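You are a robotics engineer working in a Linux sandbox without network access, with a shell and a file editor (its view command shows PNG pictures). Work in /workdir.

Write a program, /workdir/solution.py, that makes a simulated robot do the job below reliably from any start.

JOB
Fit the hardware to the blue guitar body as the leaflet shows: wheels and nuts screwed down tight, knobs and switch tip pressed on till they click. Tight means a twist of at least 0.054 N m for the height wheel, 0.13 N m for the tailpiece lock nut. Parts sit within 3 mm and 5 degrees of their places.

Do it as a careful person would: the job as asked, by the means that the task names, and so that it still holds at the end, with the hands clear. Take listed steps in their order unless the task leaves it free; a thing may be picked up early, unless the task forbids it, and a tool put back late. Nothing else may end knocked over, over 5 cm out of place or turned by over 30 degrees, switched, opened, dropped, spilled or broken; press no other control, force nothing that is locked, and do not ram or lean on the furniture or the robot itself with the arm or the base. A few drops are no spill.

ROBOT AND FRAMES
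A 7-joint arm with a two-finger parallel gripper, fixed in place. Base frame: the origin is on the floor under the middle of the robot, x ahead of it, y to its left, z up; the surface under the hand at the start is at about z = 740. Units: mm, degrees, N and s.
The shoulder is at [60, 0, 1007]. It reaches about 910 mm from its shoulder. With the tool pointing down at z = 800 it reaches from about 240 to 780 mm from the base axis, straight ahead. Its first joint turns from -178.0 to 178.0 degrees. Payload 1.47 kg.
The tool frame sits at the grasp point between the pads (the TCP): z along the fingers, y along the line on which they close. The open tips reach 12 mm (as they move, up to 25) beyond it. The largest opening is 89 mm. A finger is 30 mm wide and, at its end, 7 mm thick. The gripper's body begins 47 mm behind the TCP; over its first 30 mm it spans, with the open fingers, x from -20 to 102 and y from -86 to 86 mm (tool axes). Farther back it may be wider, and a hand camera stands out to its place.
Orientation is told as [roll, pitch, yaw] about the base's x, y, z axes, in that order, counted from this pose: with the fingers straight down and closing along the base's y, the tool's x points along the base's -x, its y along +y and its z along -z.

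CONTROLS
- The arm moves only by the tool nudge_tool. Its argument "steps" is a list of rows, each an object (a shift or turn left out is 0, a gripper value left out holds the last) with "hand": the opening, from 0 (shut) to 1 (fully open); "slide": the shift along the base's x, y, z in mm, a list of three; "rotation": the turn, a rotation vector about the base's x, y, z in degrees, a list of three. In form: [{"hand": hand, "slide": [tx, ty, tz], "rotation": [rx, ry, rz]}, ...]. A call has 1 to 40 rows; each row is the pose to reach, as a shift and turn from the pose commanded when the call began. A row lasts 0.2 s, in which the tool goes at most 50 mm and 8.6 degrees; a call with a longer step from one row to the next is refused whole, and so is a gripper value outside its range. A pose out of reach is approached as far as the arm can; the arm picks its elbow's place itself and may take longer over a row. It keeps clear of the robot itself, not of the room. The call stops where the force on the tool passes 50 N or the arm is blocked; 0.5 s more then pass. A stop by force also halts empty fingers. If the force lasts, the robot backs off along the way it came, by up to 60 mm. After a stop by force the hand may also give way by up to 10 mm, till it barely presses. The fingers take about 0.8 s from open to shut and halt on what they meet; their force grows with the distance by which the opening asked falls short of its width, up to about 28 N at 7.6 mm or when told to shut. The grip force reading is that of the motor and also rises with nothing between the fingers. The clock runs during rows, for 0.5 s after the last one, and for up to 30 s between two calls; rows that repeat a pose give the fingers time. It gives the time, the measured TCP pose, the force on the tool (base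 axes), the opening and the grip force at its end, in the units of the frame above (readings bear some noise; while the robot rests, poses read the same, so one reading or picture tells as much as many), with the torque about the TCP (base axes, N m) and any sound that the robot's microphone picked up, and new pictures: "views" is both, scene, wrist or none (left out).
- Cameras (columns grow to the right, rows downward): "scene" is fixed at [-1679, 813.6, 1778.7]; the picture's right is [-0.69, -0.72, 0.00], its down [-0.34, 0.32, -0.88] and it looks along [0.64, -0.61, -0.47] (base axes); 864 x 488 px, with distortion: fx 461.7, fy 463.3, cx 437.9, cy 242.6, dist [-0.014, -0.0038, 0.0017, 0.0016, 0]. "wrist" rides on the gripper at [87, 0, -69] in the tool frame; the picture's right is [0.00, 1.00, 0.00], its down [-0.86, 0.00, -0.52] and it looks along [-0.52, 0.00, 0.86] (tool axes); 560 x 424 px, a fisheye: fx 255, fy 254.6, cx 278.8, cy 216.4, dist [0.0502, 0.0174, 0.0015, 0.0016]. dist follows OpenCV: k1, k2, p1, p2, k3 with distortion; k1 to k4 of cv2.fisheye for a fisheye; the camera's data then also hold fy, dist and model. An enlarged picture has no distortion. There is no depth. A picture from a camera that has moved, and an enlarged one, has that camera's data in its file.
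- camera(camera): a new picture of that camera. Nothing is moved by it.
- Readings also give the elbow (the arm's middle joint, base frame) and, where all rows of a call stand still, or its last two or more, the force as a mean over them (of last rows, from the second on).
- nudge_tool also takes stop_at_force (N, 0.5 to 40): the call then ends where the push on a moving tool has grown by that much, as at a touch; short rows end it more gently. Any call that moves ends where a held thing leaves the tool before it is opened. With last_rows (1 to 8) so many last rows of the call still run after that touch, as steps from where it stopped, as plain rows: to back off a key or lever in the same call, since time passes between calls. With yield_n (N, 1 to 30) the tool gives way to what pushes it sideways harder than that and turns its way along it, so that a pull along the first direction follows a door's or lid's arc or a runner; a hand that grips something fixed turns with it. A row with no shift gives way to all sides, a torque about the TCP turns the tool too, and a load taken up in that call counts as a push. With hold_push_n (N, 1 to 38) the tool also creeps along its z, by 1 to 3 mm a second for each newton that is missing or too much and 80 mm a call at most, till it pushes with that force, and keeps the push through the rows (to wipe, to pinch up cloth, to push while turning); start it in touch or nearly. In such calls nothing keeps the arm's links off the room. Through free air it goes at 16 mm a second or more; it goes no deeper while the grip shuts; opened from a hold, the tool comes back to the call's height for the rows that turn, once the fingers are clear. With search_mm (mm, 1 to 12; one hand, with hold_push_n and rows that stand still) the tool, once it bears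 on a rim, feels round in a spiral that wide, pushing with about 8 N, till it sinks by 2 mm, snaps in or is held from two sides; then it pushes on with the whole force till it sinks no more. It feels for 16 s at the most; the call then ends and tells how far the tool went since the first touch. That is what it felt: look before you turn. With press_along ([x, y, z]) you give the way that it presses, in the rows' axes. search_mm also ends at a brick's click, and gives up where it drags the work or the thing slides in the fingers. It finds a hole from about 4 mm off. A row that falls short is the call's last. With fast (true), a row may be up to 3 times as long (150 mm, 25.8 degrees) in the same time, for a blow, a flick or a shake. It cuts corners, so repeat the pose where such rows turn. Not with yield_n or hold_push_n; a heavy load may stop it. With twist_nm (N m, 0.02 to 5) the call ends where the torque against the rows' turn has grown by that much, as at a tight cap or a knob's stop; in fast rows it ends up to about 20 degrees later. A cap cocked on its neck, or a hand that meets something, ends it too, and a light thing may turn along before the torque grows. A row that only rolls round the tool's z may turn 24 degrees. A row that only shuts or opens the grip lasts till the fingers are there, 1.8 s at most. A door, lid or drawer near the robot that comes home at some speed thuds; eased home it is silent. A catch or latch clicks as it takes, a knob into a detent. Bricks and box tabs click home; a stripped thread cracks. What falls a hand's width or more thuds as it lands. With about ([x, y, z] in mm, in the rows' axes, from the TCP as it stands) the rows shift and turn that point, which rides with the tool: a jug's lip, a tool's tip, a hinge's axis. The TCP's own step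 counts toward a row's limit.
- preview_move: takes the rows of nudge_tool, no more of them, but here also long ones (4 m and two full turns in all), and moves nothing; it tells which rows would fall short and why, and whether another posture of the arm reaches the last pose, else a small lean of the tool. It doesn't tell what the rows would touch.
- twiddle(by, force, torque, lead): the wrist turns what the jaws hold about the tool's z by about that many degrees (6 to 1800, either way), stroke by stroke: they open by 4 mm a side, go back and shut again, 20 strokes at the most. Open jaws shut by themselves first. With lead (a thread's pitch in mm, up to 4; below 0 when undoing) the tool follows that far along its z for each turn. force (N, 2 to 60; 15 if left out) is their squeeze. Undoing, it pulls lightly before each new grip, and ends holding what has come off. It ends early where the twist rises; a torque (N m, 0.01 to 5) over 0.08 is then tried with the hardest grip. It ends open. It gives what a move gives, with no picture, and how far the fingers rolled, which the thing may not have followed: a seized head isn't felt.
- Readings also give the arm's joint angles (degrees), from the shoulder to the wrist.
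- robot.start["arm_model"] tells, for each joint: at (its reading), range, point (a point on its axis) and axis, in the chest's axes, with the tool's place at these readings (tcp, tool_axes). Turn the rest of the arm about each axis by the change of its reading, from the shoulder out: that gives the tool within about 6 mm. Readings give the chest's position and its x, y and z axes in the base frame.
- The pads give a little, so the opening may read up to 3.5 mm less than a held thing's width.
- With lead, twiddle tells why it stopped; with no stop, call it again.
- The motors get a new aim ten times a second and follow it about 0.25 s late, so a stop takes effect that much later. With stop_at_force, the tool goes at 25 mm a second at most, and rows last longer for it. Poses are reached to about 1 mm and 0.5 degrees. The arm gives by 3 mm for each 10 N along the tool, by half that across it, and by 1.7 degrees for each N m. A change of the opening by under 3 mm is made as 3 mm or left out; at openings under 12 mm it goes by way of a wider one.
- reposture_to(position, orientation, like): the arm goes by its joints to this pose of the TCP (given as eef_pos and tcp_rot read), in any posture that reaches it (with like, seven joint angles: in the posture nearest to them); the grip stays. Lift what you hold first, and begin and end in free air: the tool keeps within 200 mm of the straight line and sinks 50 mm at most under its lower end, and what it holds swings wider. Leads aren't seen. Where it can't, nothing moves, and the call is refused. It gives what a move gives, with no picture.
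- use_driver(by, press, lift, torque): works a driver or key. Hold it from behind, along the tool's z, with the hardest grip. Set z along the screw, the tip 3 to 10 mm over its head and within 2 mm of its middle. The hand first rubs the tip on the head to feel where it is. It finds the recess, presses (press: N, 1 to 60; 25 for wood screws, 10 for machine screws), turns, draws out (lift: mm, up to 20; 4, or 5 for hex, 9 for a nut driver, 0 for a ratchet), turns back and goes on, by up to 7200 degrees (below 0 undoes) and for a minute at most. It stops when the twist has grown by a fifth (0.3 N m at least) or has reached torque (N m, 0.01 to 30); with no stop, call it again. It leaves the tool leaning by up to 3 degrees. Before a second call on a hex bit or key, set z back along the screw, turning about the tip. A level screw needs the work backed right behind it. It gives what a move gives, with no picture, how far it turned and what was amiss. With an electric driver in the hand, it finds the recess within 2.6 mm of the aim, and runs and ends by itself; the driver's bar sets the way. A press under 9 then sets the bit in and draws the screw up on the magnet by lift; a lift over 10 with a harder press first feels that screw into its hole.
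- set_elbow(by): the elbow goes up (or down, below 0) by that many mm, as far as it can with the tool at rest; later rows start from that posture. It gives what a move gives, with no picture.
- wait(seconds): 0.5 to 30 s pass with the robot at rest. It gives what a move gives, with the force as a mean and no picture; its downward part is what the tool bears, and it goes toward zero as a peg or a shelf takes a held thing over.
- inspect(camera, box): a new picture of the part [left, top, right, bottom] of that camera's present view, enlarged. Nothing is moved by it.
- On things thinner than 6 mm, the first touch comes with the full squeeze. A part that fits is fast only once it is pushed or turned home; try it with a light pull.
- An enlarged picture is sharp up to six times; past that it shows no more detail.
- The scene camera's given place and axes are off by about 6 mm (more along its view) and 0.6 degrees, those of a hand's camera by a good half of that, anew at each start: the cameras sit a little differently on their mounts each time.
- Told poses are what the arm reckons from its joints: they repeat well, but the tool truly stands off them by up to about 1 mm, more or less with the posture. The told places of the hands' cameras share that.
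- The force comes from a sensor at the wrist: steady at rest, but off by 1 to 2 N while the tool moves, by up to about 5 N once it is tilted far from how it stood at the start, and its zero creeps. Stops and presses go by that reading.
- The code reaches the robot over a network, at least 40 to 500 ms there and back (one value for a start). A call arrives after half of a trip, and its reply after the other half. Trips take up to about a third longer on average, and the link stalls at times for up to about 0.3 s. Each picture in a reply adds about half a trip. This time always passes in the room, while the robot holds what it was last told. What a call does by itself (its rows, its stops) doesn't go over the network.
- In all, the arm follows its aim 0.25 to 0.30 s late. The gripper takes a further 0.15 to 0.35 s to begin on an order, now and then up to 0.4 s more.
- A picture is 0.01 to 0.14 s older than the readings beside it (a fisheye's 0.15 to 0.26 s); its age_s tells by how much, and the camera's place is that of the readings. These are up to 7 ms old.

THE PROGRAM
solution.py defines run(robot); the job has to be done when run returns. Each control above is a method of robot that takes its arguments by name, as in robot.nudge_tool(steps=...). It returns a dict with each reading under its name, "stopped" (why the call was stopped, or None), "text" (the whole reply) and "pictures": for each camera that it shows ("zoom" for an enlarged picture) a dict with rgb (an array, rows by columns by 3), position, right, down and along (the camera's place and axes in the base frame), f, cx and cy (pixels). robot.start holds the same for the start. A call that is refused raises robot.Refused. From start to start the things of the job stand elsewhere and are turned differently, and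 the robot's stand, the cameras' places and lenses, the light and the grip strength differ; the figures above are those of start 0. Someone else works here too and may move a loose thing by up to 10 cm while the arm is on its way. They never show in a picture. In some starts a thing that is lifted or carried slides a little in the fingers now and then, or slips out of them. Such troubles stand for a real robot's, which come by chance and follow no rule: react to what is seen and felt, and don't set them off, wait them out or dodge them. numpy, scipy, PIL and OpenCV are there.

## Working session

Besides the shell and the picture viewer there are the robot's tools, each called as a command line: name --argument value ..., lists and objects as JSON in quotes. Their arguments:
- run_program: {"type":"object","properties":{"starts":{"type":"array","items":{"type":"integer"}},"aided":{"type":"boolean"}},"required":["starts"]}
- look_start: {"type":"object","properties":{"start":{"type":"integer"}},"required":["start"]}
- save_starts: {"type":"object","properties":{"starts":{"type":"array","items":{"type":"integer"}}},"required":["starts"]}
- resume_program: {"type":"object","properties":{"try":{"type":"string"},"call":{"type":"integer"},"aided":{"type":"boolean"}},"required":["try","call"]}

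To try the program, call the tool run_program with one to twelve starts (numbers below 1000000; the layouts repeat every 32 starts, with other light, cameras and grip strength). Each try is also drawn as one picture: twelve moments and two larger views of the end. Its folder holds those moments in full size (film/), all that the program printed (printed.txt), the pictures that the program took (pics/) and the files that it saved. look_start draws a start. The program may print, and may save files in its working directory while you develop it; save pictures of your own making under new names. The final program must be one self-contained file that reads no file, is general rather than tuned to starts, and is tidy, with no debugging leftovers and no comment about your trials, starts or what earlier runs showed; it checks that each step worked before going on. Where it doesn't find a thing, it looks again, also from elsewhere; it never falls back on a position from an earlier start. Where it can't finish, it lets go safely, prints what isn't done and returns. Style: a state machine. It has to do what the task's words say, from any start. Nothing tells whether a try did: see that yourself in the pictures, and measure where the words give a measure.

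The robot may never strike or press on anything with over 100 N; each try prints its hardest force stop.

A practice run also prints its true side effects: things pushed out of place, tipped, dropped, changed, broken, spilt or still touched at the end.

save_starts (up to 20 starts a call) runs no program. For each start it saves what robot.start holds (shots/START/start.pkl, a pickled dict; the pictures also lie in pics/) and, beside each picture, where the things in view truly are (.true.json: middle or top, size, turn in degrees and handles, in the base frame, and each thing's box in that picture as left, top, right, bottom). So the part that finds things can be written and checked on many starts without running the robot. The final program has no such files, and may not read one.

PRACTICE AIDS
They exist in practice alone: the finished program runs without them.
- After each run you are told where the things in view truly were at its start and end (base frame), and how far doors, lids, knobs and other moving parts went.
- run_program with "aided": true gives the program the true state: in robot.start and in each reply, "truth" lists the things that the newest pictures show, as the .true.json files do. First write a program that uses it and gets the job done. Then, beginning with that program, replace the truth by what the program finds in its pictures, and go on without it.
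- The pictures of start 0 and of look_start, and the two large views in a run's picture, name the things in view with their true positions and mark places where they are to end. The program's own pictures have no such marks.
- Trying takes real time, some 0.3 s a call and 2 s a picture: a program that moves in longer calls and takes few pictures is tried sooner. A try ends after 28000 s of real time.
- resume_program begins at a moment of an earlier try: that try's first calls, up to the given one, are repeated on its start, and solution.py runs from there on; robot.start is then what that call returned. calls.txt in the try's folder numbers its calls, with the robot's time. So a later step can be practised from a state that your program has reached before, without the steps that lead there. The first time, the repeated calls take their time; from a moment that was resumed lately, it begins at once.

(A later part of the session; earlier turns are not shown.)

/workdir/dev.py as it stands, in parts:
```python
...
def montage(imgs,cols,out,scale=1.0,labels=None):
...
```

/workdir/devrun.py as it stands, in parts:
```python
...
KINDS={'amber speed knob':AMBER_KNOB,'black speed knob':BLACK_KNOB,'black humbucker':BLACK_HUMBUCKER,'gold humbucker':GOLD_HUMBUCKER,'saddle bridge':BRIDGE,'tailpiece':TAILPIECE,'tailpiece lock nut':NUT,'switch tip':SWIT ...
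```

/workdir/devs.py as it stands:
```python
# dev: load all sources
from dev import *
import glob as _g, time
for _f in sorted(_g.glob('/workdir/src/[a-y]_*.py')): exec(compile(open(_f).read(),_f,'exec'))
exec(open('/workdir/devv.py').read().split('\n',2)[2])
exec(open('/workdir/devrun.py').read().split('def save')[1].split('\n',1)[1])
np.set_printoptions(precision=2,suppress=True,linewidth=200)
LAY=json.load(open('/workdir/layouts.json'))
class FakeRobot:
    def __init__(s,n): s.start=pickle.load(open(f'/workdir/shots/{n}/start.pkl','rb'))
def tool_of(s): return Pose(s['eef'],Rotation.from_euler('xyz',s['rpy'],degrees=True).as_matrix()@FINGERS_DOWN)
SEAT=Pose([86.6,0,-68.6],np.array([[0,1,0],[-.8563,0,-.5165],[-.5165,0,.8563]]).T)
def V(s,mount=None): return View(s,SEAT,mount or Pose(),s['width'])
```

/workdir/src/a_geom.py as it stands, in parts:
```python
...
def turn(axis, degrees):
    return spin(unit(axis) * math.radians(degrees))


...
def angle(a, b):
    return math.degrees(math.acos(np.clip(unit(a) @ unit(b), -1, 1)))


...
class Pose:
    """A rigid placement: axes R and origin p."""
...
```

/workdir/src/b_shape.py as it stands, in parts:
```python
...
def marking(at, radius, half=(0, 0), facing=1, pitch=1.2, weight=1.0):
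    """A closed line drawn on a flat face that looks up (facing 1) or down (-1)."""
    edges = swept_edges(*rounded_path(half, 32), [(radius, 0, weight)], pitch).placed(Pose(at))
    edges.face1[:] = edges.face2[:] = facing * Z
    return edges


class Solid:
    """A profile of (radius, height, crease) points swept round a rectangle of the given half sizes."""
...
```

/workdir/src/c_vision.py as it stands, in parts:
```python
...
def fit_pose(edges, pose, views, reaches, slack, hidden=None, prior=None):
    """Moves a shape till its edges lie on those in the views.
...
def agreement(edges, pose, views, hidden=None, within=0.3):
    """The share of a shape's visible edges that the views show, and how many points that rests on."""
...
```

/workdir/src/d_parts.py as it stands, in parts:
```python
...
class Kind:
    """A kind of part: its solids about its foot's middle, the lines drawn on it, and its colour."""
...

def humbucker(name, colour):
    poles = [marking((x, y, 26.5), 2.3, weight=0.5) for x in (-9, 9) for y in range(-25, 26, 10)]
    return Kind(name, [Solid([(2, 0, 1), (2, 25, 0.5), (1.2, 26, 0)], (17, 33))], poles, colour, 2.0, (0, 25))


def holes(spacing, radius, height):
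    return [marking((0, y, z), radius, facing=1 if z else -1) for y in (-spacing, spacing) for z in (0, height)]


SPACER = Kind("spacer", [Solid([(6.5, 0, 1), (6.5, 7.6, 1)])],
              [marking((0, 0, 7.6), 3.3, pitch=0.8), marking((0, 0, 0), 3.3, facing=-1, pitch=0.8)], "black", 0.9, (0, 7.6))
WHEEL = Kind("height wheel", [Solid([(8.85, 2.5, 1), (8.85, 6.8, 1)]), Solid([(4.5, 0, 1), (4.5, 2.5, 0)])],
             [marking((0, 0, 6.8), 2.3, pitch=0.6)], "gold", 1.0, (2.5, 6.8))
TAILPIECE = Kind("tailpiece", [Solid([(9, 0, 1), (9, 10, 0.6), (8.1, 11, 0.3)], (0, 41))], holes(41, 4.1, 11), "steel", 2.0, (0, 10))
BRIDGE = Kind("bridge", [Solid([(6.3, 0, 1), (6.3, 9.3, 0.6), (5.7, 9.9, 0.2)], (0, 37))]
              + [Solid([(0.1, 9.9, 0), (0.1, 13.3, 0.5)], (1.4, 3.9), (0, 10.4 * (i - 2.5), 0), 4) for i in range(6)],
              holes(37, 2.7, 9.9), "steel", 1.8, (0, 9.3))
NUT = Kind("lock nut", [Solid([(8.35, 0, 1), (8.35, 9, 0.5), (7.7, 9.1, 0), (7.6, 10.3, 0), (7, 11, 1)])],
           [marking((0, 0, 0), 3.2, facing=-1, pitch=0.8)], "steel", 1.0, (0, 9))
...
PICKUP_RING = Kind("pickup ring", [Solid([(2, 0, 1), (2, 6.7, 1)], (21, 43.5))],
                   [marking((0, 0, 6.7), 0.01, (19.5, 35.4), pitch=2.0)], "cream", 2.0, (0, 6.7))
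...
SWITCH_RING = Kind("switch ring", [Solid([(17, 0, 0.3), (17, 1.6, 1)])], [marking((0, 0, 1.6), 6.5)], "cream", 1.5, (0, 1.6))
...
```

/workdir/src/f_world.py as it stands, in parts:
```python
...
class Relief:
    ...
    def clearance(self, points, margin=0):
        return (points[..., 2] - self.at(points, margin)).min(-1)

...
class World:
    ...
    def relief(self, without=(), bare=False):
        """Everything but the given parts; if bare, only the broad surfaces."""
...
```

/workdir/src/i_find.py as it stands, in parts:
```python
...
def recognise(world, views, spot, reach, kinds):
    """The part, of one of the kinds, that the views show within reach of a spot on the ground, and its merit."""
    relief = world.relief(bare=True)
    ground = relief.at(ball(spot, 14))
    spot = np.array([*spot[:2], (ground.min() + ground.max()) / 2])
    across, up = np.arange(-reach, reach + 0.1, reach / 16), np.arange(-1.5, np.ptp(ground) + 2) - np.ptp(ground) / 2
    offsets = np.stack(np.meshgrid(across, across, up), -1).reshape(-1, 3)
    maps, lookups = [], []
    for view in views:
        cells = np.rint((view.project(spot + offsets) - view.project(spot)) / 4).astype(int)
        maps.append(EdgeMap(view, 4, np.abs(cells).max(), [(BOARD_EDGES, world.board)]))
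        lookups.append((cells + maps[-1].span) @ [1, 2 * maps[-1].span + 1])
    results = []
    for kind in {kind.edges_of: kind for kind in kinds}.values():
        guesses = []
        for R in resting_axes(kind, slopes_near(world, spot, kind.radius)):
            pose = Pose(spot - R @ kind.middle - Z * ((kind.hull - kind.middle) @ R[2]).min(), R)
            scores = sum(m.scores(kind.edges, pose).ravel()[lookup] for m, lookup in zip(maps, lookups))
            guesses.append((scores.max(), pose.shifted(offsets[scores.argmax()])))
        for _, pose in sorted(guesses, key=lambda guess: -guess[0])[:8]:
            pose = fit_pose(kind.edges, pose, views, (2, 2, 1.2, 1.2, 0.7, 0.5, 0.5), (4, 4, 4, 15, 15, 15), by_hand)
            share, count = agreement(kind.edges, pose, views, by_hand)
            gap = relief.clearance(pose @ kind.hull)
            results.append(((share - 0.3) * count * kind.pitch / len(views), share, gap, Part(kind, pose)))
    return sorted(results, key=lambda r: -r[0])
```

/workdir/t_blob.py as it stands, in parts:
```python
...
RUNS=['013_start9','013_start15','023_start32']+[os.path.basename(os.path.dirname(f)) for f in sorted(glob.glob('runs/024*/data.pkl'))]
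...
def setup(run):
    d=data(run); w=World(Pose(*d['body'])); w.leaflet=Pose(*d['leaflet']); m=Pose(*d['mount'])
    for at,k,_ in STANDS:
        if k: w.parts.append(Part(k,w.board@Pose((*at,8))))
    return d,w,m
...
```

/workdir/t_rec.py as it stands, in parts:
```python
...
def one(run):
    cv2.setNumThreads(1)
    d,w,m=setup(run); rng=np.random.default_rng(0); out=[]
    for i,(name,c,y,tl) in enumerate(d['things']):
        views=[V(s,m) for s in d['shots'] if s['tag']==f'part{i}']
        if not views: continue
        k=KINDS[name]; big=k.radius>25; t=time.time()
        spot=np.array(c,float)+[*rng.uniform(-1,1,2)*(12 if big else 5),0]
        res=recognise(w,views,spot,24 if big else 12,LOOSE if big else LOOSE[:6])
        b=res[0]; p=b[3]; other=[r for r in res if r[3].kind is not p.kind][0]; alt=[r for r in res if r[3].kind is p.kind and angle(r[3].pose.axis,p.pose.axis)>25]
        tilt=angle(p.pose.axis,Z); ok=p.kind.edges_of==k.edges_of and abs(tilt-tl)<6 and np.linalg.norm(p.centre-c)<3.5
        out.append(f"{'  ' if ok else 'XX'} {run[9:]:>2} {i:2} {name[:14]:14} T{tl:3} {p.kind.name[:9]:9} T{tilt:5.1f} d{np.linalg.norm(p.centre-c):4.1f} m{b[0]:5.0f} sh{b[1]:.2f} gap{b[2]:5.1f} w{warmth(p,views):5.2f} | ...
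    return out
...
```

View /tmp/a.png

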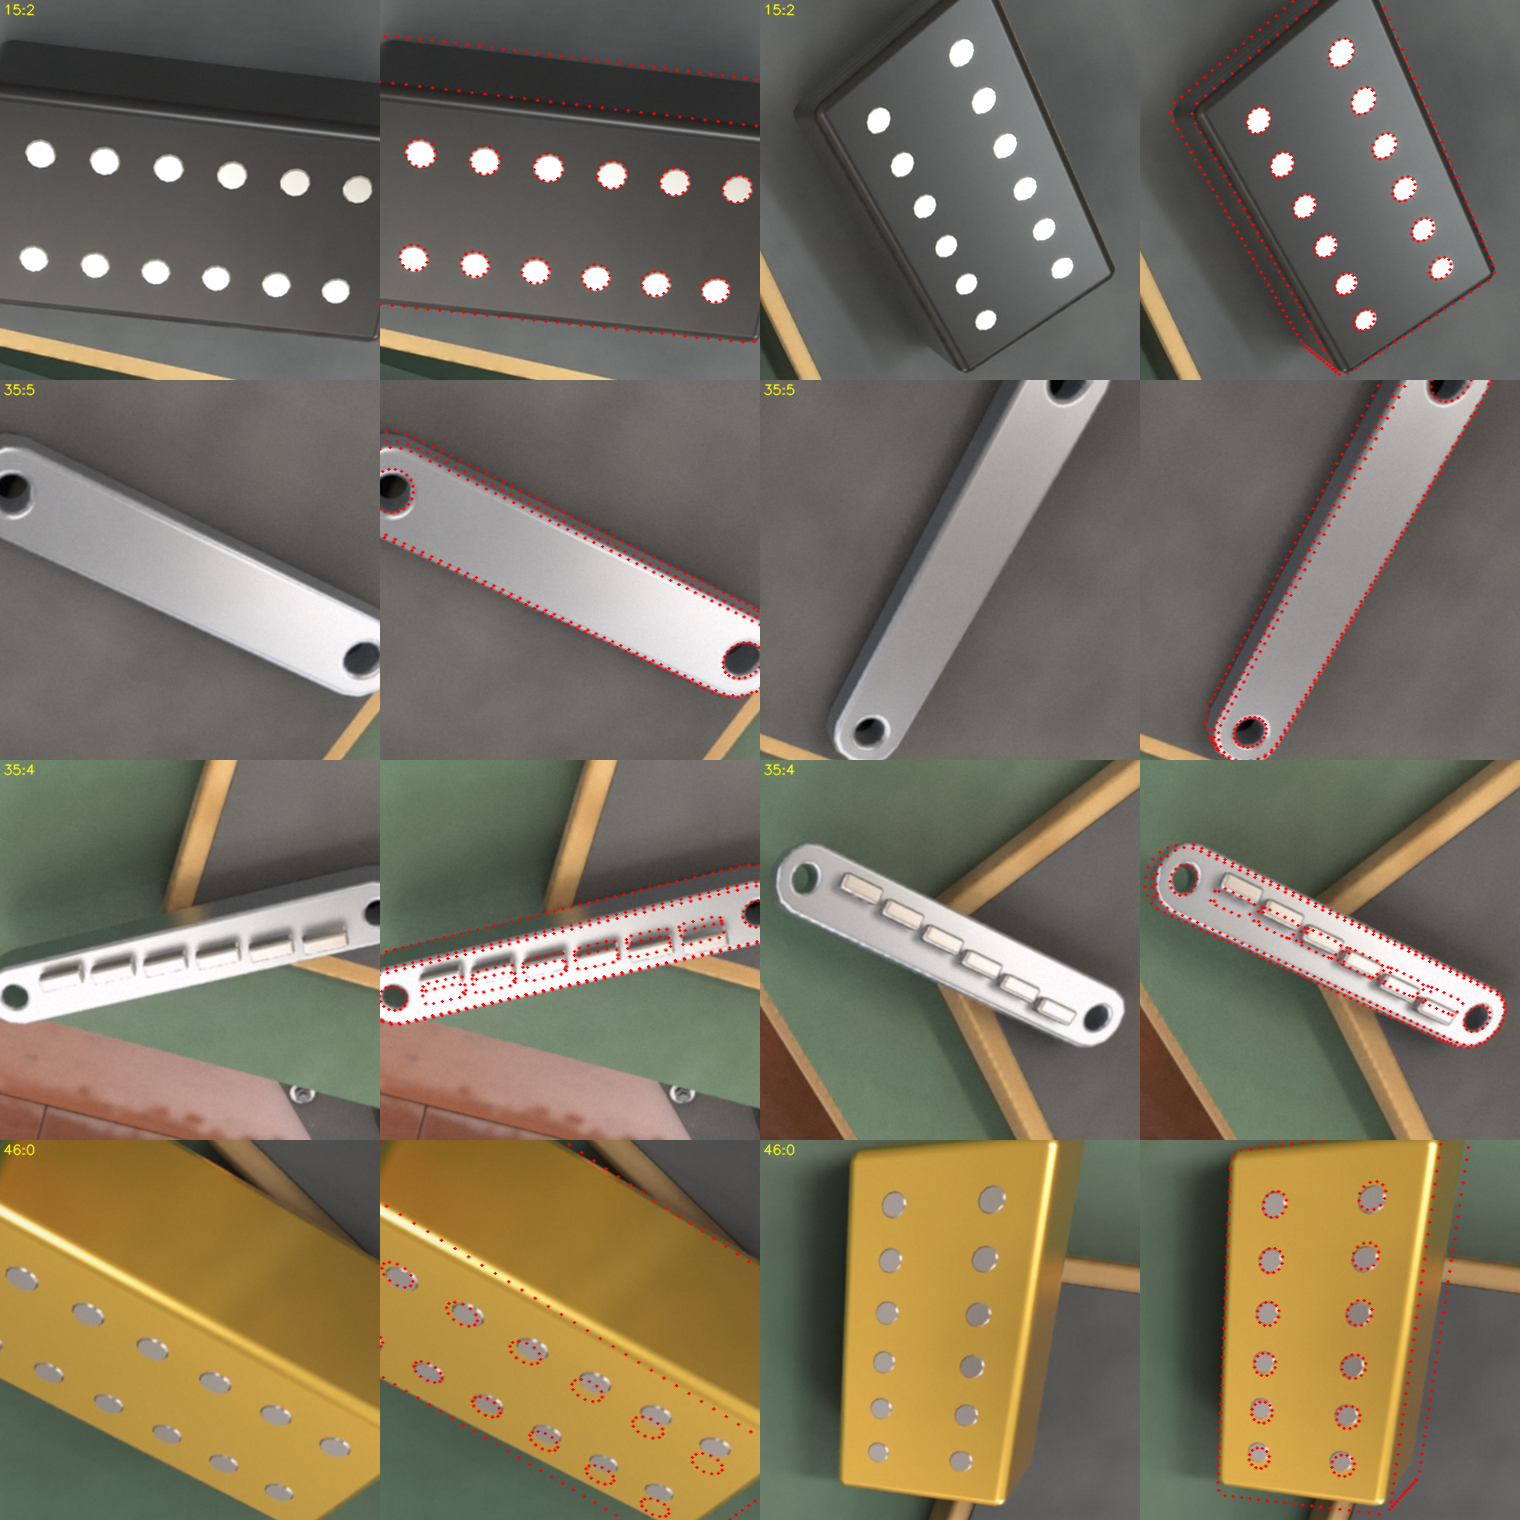

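```bash
cd /workdir; ./py - <<'E'
from t_blob import *
ims=[]
for r,i in (('15',5),('9',4),('15',0)):
    run=[x for x in RUNS if x.endswith('start'+r)][0]; d,w,m=setup(run)
    ims+=[s['rgb'] for s in d['shots'] if s['tag']==f'part{i}']
montage(ims,3,'/tmp/a.png',.9)
E
```

```text
(no output)
```

View /tmp/a.png

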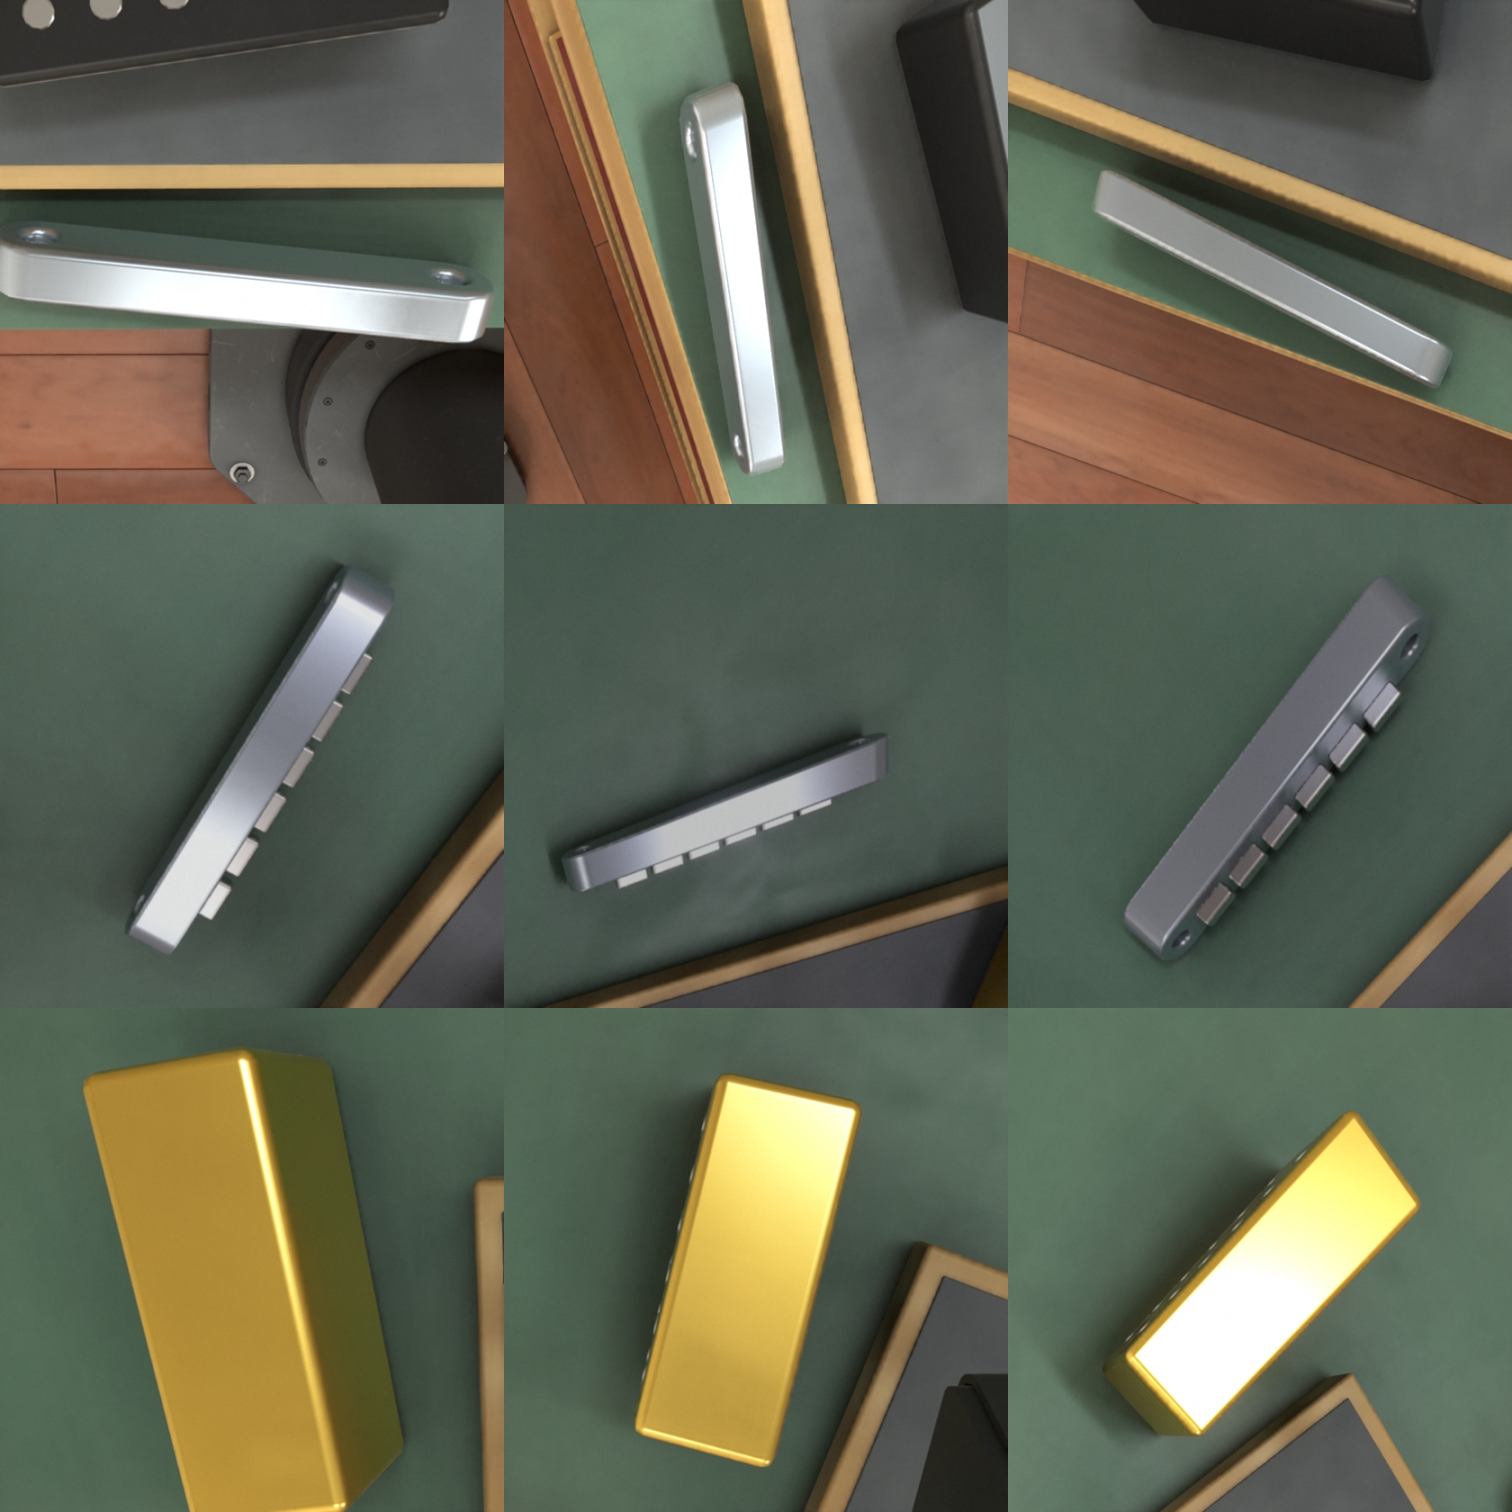

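```bash
cd /workdir; ./py - <<'E'
from t_blob import *
d,w,m=setup('013_start15'); S=[s['rgb'] for s in d['shots'] if s['tag']=='part5']
ims=[]
for s,(x,y) in ((S[0],(50,290)),(S[0],(500,340)),(S[1],(232,135)),(S[1],(280,490)),(S[2],(130,225)),(S[2],(465,395))):
    ims.append(cv2.resize(s[y-50:y+50,x-50:x+50],None,fx=4,fy=4,interpolation=cv2.INTER_CUBIC))
montage(ims,3,'/tmp/a.png')
E
grep -o '"name": "tailpiece"[^}]*}' -r shots/15/pics/*.true.json | head -2 | cut -c1-400
```

```text
shots/15/pics/000_scene.true.json:"name": "tailpiece", "centre": [101.0, 453.0, 749.0], "size": [18.0, 100.0, 11.0], "yaw": 39.0, "tilt": 90, "foot_top_z": [740.0, 758.0], "box": [606, 188, 612, 199]}
shots/15/pics/000_wrist.true.json:"name": "tailpiece", "centre": [101.0, 453.0, 749.0], "size": [18.0, 100.0, 11.0], "yaw": 39.0, "tilt": 90, "foot_top_z": [740.0, 758.0], "box": [243, 88, 296, 131]}
```

View /tmp/a.png

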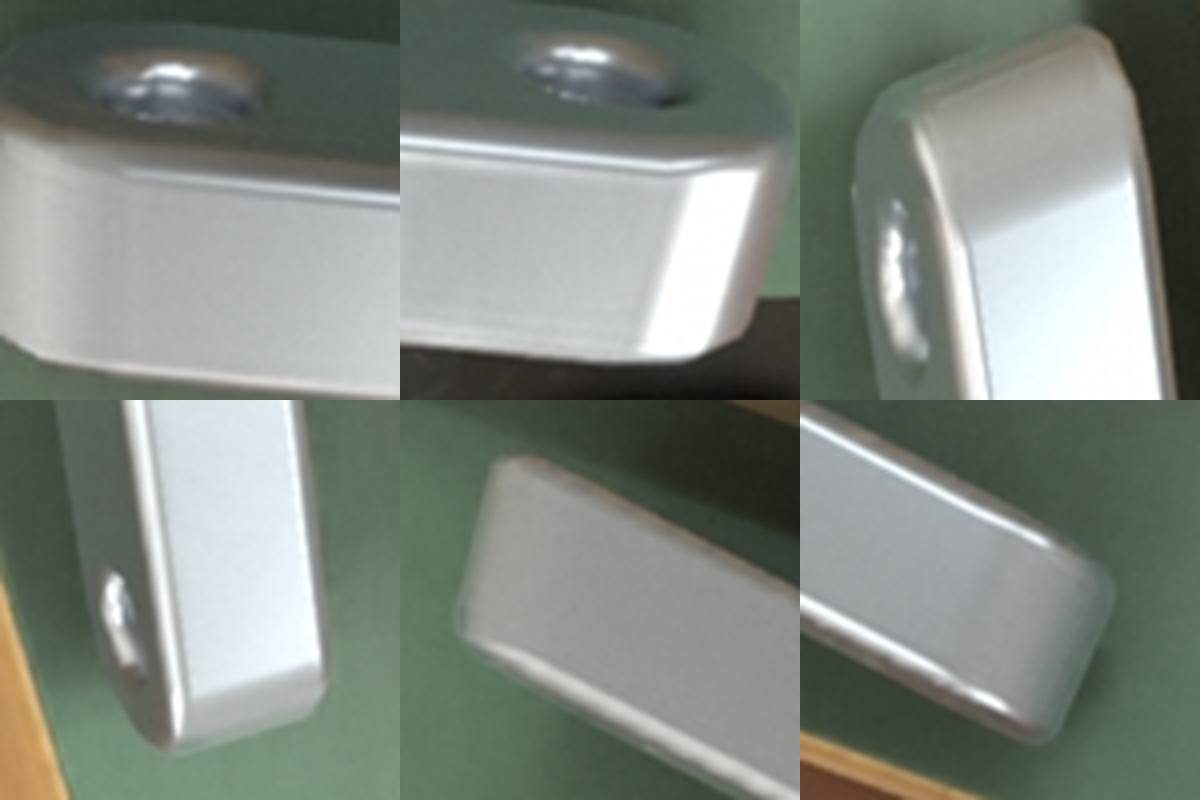

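```bash
cd /workdir; cat > t_model.py <<'E'
from t_blob import *
from multiprocessing import Pool
def mk(name,p):
    if name=='hum':
        hx,hy,r,h,pz,pr,px,py=p; a=r*.2929
        prof=[(0.01+r*0,0,0),(r*.707,a,0),(r,r,0),(r,h-r,0),(r*.707,h-a,0),(0.01,h,0)]
        return Kind('h',[Solid(prof,(hx-r,hy-r),sides=16)],[marking((x,y*py,pz),pr) for x in (-px,px) for y in (-2.5,-1.5,-.5,.5,1.5,2.5)],'',2,(0,1))
    if name=='tail':
        r,l,h,c,hr,hs=p
        return Kind('t',[Solid([(r-c,0,.2),(r,c,.6),(r,h-c,.6),(r-c,h,.2)],(0,l-r),sides=16)],holes(hs,hr,h),'',2,(0,1))
    if name=='bridge':
        r,l,h,c,hr,hs,sx,sy,sh,sp=p
        return Kind('b',[Solid([(r-c,0,.2),(r,c,.6),(r,h-c,.6),(r-c,h,.2)],(0,l-r),sides=16)]+[Solid([(.1,h,0),(.1,sh,.5)],(sx,sy),(0,sp*(i-2.5),0),4) for i in range(6)],holes(hs,hr,h),'',1.8,(0,1))
P0={'hum':[19,35,2,26,26.5,2.3,9,10],'tail':[9,50,11,1,4.1,41],'bridge':[6.3,43.3,9.9,.6,2.7,37,1.4,3.9,13.3,10.4]}
NM={'hum':('gold humbucker','black humbucker'),'tail':('tailpiece',),'bridge':('saddle bridge',)}
def go(name):
    cv2.setNumThreads(1); p=np.array(P0[name],float); k=mk(name,p); cases=[]
    for run in RUNS:
        d,w,m=setup(run)
        for i,(nm,c,y,tl) in enumerate(d['things']):
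            if nm in NM[name] and tl==0 and np.hypot(c[0]-60,c[1])<740:
                views=[V(s,m) for s in d['shots'] if s['tag']==f'part{i}']
                pose=Pose(np.array(c,float)-k.middle,turn(Z,y))
                cases.append([views,fit_pose(k.edges,pose,views,(3,2,2,1.2,1.2,.7,.5,.5),(3,3,1,.1,.1,2),by_hand),w])
    def score(p,refit):
        k=mk(name,p); s=[]
        for c in cases:
            q=fit_pose(k.edges,c[1],c[0],(.7,.5) if refit else (.5,),(3,3,2,.1,.1,2),by_hand)
            if refit: c[1]=q
            s.append(agreement(k.edges,q,c[0],by_hand)[0])
        return np.mean(s)
    for step in (.4,.2,.2,.1):
        best=score(p,True)
        for j in range(len(p)):
            for sg in (1,-1):
                q=p.copy(); q[j]+=sg*step*(.2 if name!='tail' and j==len(p)-1 else 1); s=score(q,False)
                if s>best: best,p=s,q; break
    gaps=[c[2].relief(bare=True).clearance(c[1]@mk(name,p).hull) for c in cases]
    return name,len(cases),p,best,np.median(gaps)
if __name__=='__main__':
    with Pool(2) as P:
        for r in P.map(go,list(P0)): print(r)
E
export OMP_NUM_THREADS=1 OPENBLAS_NUM_THREADS=1; time ./py t_model.py; grep -ho '"name": "[a-z ]*", "centre": [^]]*], "size": [^]]*]' shots/15/pics/*.true.json | sed 's/"centre": [^]]*],//' | sort -u
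```

```text
('hum', 14, array([18.9, 34.9,  2.4, 26.5, 26.5,  2.3,  9. , 10. ]), np.float64(0.7779737582989313), np.float64(0.5980412921978768))
('tail', 9, array([ 8.6, 49.8, 10.9,  0.1,  3.8, 40.9]), np.float64(0.7165020498112947), np.float64(-0.3278973099592122))
('bridge', 5, array([ 6.3 , 42.9 , 10.2 ,  0.1 ,  2.6 , 36.9 ,  0.7 ,  4.2 , 12.9 , 10.38]), np.float64(0.6184348418259173), np.float64(0.1060419159526873))
"name": "amber speed knob",  "size": [25.0, 25.0, 14.0]
"name": "black humbucker",  "size": [38.0, 70.0, 27.0]
"name": "black speed knob",  "size": [25.0, 25.0, 14.0]
"name": "gold humbucker",  "size": [38.0, 70.0, 27.0]
"name": "pickup ring",  "size": [46.0, 91.0, 7.0]
"name": "saddle bridge",  "size": [13.0, 86.0, 14.0]
"name": "switch ring",  "size": [34.0, 34.0, 2.0]
"name": "tailpiece lock nut",  "size": [17.0, 17.0, 11.0]
"name": "tailpiece",  "size": [18.0, 100.0, 11.0]
real	0m13.698s
user	0m23.435s
sys	0m0.426s
```

```bash
cd /workdir; python3 - <<'E'
s=open('src/d_parts.py').read()
a=s.index('def humbucker'); b=s.index('def holes')
s=s[:a]+'''def eased(radius, height, edge, half):
    """A solid whose upper and lower edges are rounded."""
    lower = [(radius - edge + 0.01, 0, 0), (radius - 0.3 * edge, 0.3 * edge, 0.4), (radius, edge, 0)]
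    return Solid(lower + [(r, height - z, crease) for r, z, crease in lower[::-1]], half, sides=16)


def humbucker(name, colour):
    poles = [marking((x, y, 26.5), 2.3) for x in (-9, 9) for y in range(-25, 26, 10)]
    return Kind(name, [eased(2.2, 26.2, 2.2, (16.75, 32.75))], poles, colour, 2.0, (2, 24))


'''+s[b:]
s=s.replace('[Solid([(9, 0, 1), (9, 10, 0.6), (8.1, 11, 0.3)], (0, 41))], holes(41, 4.1, 11), "steel", 2.0, (0, 10))','[eased(8.9, 11, 1.0, (0, 41))], holes(41, 3.8, 11), "steel", 2.0, (1, 10))')
s=s.replace('[Solid([(6.3, 0, 1), (6.3, 9.3, 0.6), (5.7, 9.9, 0.2)], (0, 37))]','[eased(6.4, 10.1, 0.7, (0, 36.6))]').replace('Solid([(0.1, 9.9, 0), (0.1, 13.3, 0.5)], (1.4, 3.9)','Solid([(0.1, 10.1, 0), (0.1, 13.3, 0.7)], (1.2, 4.1)').replace('holes(37, 2.7, 9.9), "steel", 1.8, (0, 9.3)','holes(37, 2.6, 10.1), "steel", 1.8, (0.7, 9.4)')
open('src/d_parts.py','w').write(s)
s=open('src/i_find.py').read()
old=s[s.index("        for _, pose in sorted(guesses"):s.index("            share, count")]
s=s.replace(old,'''        guesses.sort(key=lambda guess: -guess[0])
        tried = []
        for _, pose in guesses[:60]:
            if sum(angle(pose.axis, axis) < 50 for axis in tried) > 3:
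                continue
            tried.append(pose.axis)
            reaches = [min(reach, kind.radius / 6) for reach in (4, 4, 3, 3, 2, 2, 1.2, 1.2, 0.7, 0.5, 0.5)]
            pose = fit_pose(kind.edges, pose, views, reaches, (4, 4, 4, 15, 15, 15), by_hand)
''')
s=s.replace("agreement(kind.edges, pose, views, by_hand)","agreement(kind.edges, pose, views, by_hand, 0.25 + kind.radius / 200)")
open('src/i_find.py','w').write(s)
s=open('t_rec.py').read()
s=s.replace("k=KINDS[name]; big","k=KINDS[name]\n        if k in (WHEEL,SPACER,PICKUP_RING,SWITCH_RING) or (len(sys.argv)>1 and k.round): continue\n        big").replace("abs(tilt-tl)<6","(abs(tilt-tl)<6 or k is TAILPIECE and abs(180-tilt-tl)<6)").replace("LOOSE if big","LOOSE[6:9]+[NUT] if big")
open('t_rec.py','w').write(s)
E
export OMP_NUM_THREADS=1 OPENBLAS_NUM_THREADS=1; time ./py t_rec.py big >/dev/null; sort -k4,5 /tmp/rec.txt | cut -c1-130
```

```text
    9  5 tailpiece      T  0 tailpiece T  0.5 d 0.8 m  182 sh0.81 gap -0.9 w-0.03 | bridge      23 0.35 | alt  182 | 3.7s
   32  5 tailpiece      T  0 tailpiece T178.6 d 1.7 m  176 sh0.79 gap  0.3 w-0.15 | bridge      41 0.39 | alt  176 | 5.6s
   33  5 tailpiece      T  0 tailpiece T179.9 d 1.1 m  219 sh0.91 gap -0.4 w-0.00 | bridge      17 0.34 | alt  218 | 5.6s
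   35  5 tailpiece      T  0 tailpiece T179.1 d 0.8 m  208 sh0.88 gap -0.5 w 0.01 | bridge      47 0.41 | alt  206 | 3.0s
   37  5 tailpiece      T  0 tailpiece T  0.7 d 1.1 m  188 sh0.81 gap  0.3 w-0.03 | bridge      51 0.42 | alt  187 | 5.2s
   38  5 tailpiece      T  0 tailpiece T179.1 d 0.7 m  205 sh0.87 gap -0.4 w 0.00 | bridge      44 0.40 | alt  205 | 5.6s
   42  5 tailpiece      T  0 tailpiece T  1.4 d 1.3 m  216 sh0.90 gap -1.0 w-0.01 | bridge      60 0.44 | alt  214 | 4.6s
   45  5 tailpiece      T  0 tailpiece T179.0 d 0.7 m  211 sh0.87 gap -0.7 w 0.00 | bridge      47 0.40 | alt  211 | 4.4s
   46  5 tailpiece      T  0 tailpiece T179.6 d 0.9 m  217 sh0.90 gap -0.5 w-0.01 | bridge      23 0.35 | alt  215 | 2.9s
   15  5 tailpiece      T 90 tailpiece T 91.2 d 1.3 m  138 sh0.73 gap -1.1 w-0.01 | bridge      81 0.47 | alt  137 | 5.8s
    9  4 saddle bridge  T 90 bridge    T 84.8 d 1.7 m  133 sh0.59 gap -1.1 w-0.03 | tailpiece   39 0.43 | alt  100 | 5.1s
   15  4 saddle bridge  T  0 bridge    T  1.3 d 1.3 m  201 sh0.69 gap -0.6 w-0.00 | tailpiece   38 0.42 | alt  148 | 7.6s
   32  4 saddle bridge  T  0 bridge    T  0.8 d 0.8 m  196 sh0.68 gap -0.5 w-0.15 | tailpiece   59 0.52 | alt  166 | 3.8s
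   33  4 saddle bridge  T  0 bridge    T  0.8 d 1.2 m  164 sh0.63 gap  0.2 w-0.00 | tailpiece   59 0.49 | alt  150 | 8.5s
   35  4 saddle bridge  T  0 bridge    T  1.5 d 0.8 m  166 sh0.63 gap  0.1 w 0.01 | tailpiece   61 0.50 | alt  151 | 10.6s
   37  4 saddle bridge  T  0 bridge    T  0.3 d 1.3 m  192 sh0.69 gap  0.0 w-0.02 | tailpiece   68 0.55 | alt  163 | 7.1s
   42  4 saddle bridge  T 27 bridge    T 22.9 d 1.5 m  186 sh0.68 gap -0.0 w-0.00 | tailpiece   64 0.48 | alt  173 | 6.6s
   45  4 saddle bridge  T  0 bridge    T  0.2 d 1.8 m  153 sh0.60 gap -0.5 w 0.01 | tailpiece   62 0.48 | alt  137 | 5.7s
   46  4 saddle bridge  T 20 bridge    T 20.4 d 1.3 m  175 sh0.66 gap  0.5 w 0.00 | tailpiece   59 0.49 | alt   79 | 7.6s
    9  2 black humbucke T  0 gold humb T  0.3 d 1.4 m  308 sh0.82 gap  0.5 w 0.00 | lock nut    -6 0.25 | alt  117 | 3.2s
   15  2 black humbucke T  0 gold humb T  0.1 d 1.6 m  350 sh0.89 gap  0.1 w 0.03 | tailpiece   57 0.68 | alt  147 | 5.2s
   32  2 black humbucke T  0 gold humb T  0.5 d 1.7 m  311 sh0.83 gap  0.3 w-0.11 | tailpiece    0 0.30 | alt  135 | 3.3s
   33  2 black humbucke T  0 gold humb T  0.8 d 1.3 m  315 sh0.85 gap  0.1 w 0.02 | lock nut    -9 0.21 | alt  148 | 3.7s
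   35  2 black humbucke T  0 gold humb T  0.2 d 1.3 m  353 sh0.92 gap  0.5 w 0.07 | lock nut    -9 0.21 | alt  151 | 5.7s
   37  2 black humbucke T  0 gold humb T  0.6 d 0.8 m  331 sh0.86 gap -0.2 w 0.02 | lock nut    -9 0.21 | alt  134 | 3.1s
   38  2 black humbucke T  0 gold humb T  0.4 d 1.5 m  327 sh0.87 gap  0.3 w 0.04 | lock nut   -14 0.16 | alt  138 | 5.1s
   42  2 black humbucke T  0 gold humb T  0.1 d 1.4 m  313 sh0.83 gap  0.7 w 0.04 | tailpiece   -7 0.26 | alt  129 | 3.0s
   45  2 black humbucke T  0 gold humb T  0.2 d 1.0 m  338 sh0.89 gap  0.4 w 0.06 | tailpiece   -9 0.26 | alt  139 | 3.1s
   46  2 black humbucke T  0 gold humb T  0.2 d 1.6 m  313 sh0.83 gap  0.6 w 0.04 | lock nut   -13 0.19 | alt  140 | 3.1s
    9  0 gold humbucker T  0 gold humb T  0.3 d 1.2 m  341 sh0.88 gap  0.1 w 0.34 | tailpiece    8 0.33 | alt  159 | 10.4s
   15  0 gold humbucker T 90 gold humb T 90.7 d 2.0 m  132 sh0.81 gap -1.5 w 0.41 | bridge      14 0.33 | alt  105 | 10.1s
   32  0 gold humbucker T  0 gold humb T  0.2 d 1.8 m  291 sh0.79 gap  0.5 w 0.31 | bridge      21 0.35 | alt  152 | 4.8s
   33  0 gold humbucker T  0 gold humb T  0.5 d 1.1 m  263 sh0.75 gap  0.1 w 0.14 | bridge      28 0.37 | alt  173 | 4.5s
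   35  0 gold humbucker T  0 gold humb T  0.6 d 1.7 m  228 sh0.70 gap  0.5 w 0.34 | tailpiece   -6 0.27 | alt  103 | 7.1s
   37  0 gold humbucker T  0 gold humb T  0.4 d 1.5 m  313 sh0.83 gap  0.6 w 0.43 | tailpiece    8 0.33 | alt  139 | 6.5s
   38  0 gold humbucker T  0 gold humb T  0.3 d 1.4 m  353 sh0.90 gap  0.6 w 0.33 | tailpiece    1 0.30 | alt  165 | 3.4s
   42  0 gold humbucker T 17 gold humb T 16.8 d 1.6 m  355 sh0.90 gap  0.5 w 0.46 | tailpiece    5 0.32 | alt  159 | 6.0s
   45  0 gold humbucker T 24 gold humb T 24.4 d 1.3 m  338 sh0.89 gap  1.1 w 0.48 | tailpiece   42 0.49 | alt  158 | 8.8s
   46  0 gold humbucker T 34 gold humb T 33.7 d 1.8 m  344 sh0.89 gap  0.9 w 0.45 | tailpiece   13 0.36 | alt  164 | 9.0s
XX 38  4 saddle bridge  T 15 bridge    T164.8 d 3.0 m  182 sh0.70 gap -0.2 w 0.02 | tailpiece   64 0.52 | alt  174 | 6.9s
real	2m15.007s
user	3m45.787s
sys	0m0.570s
```

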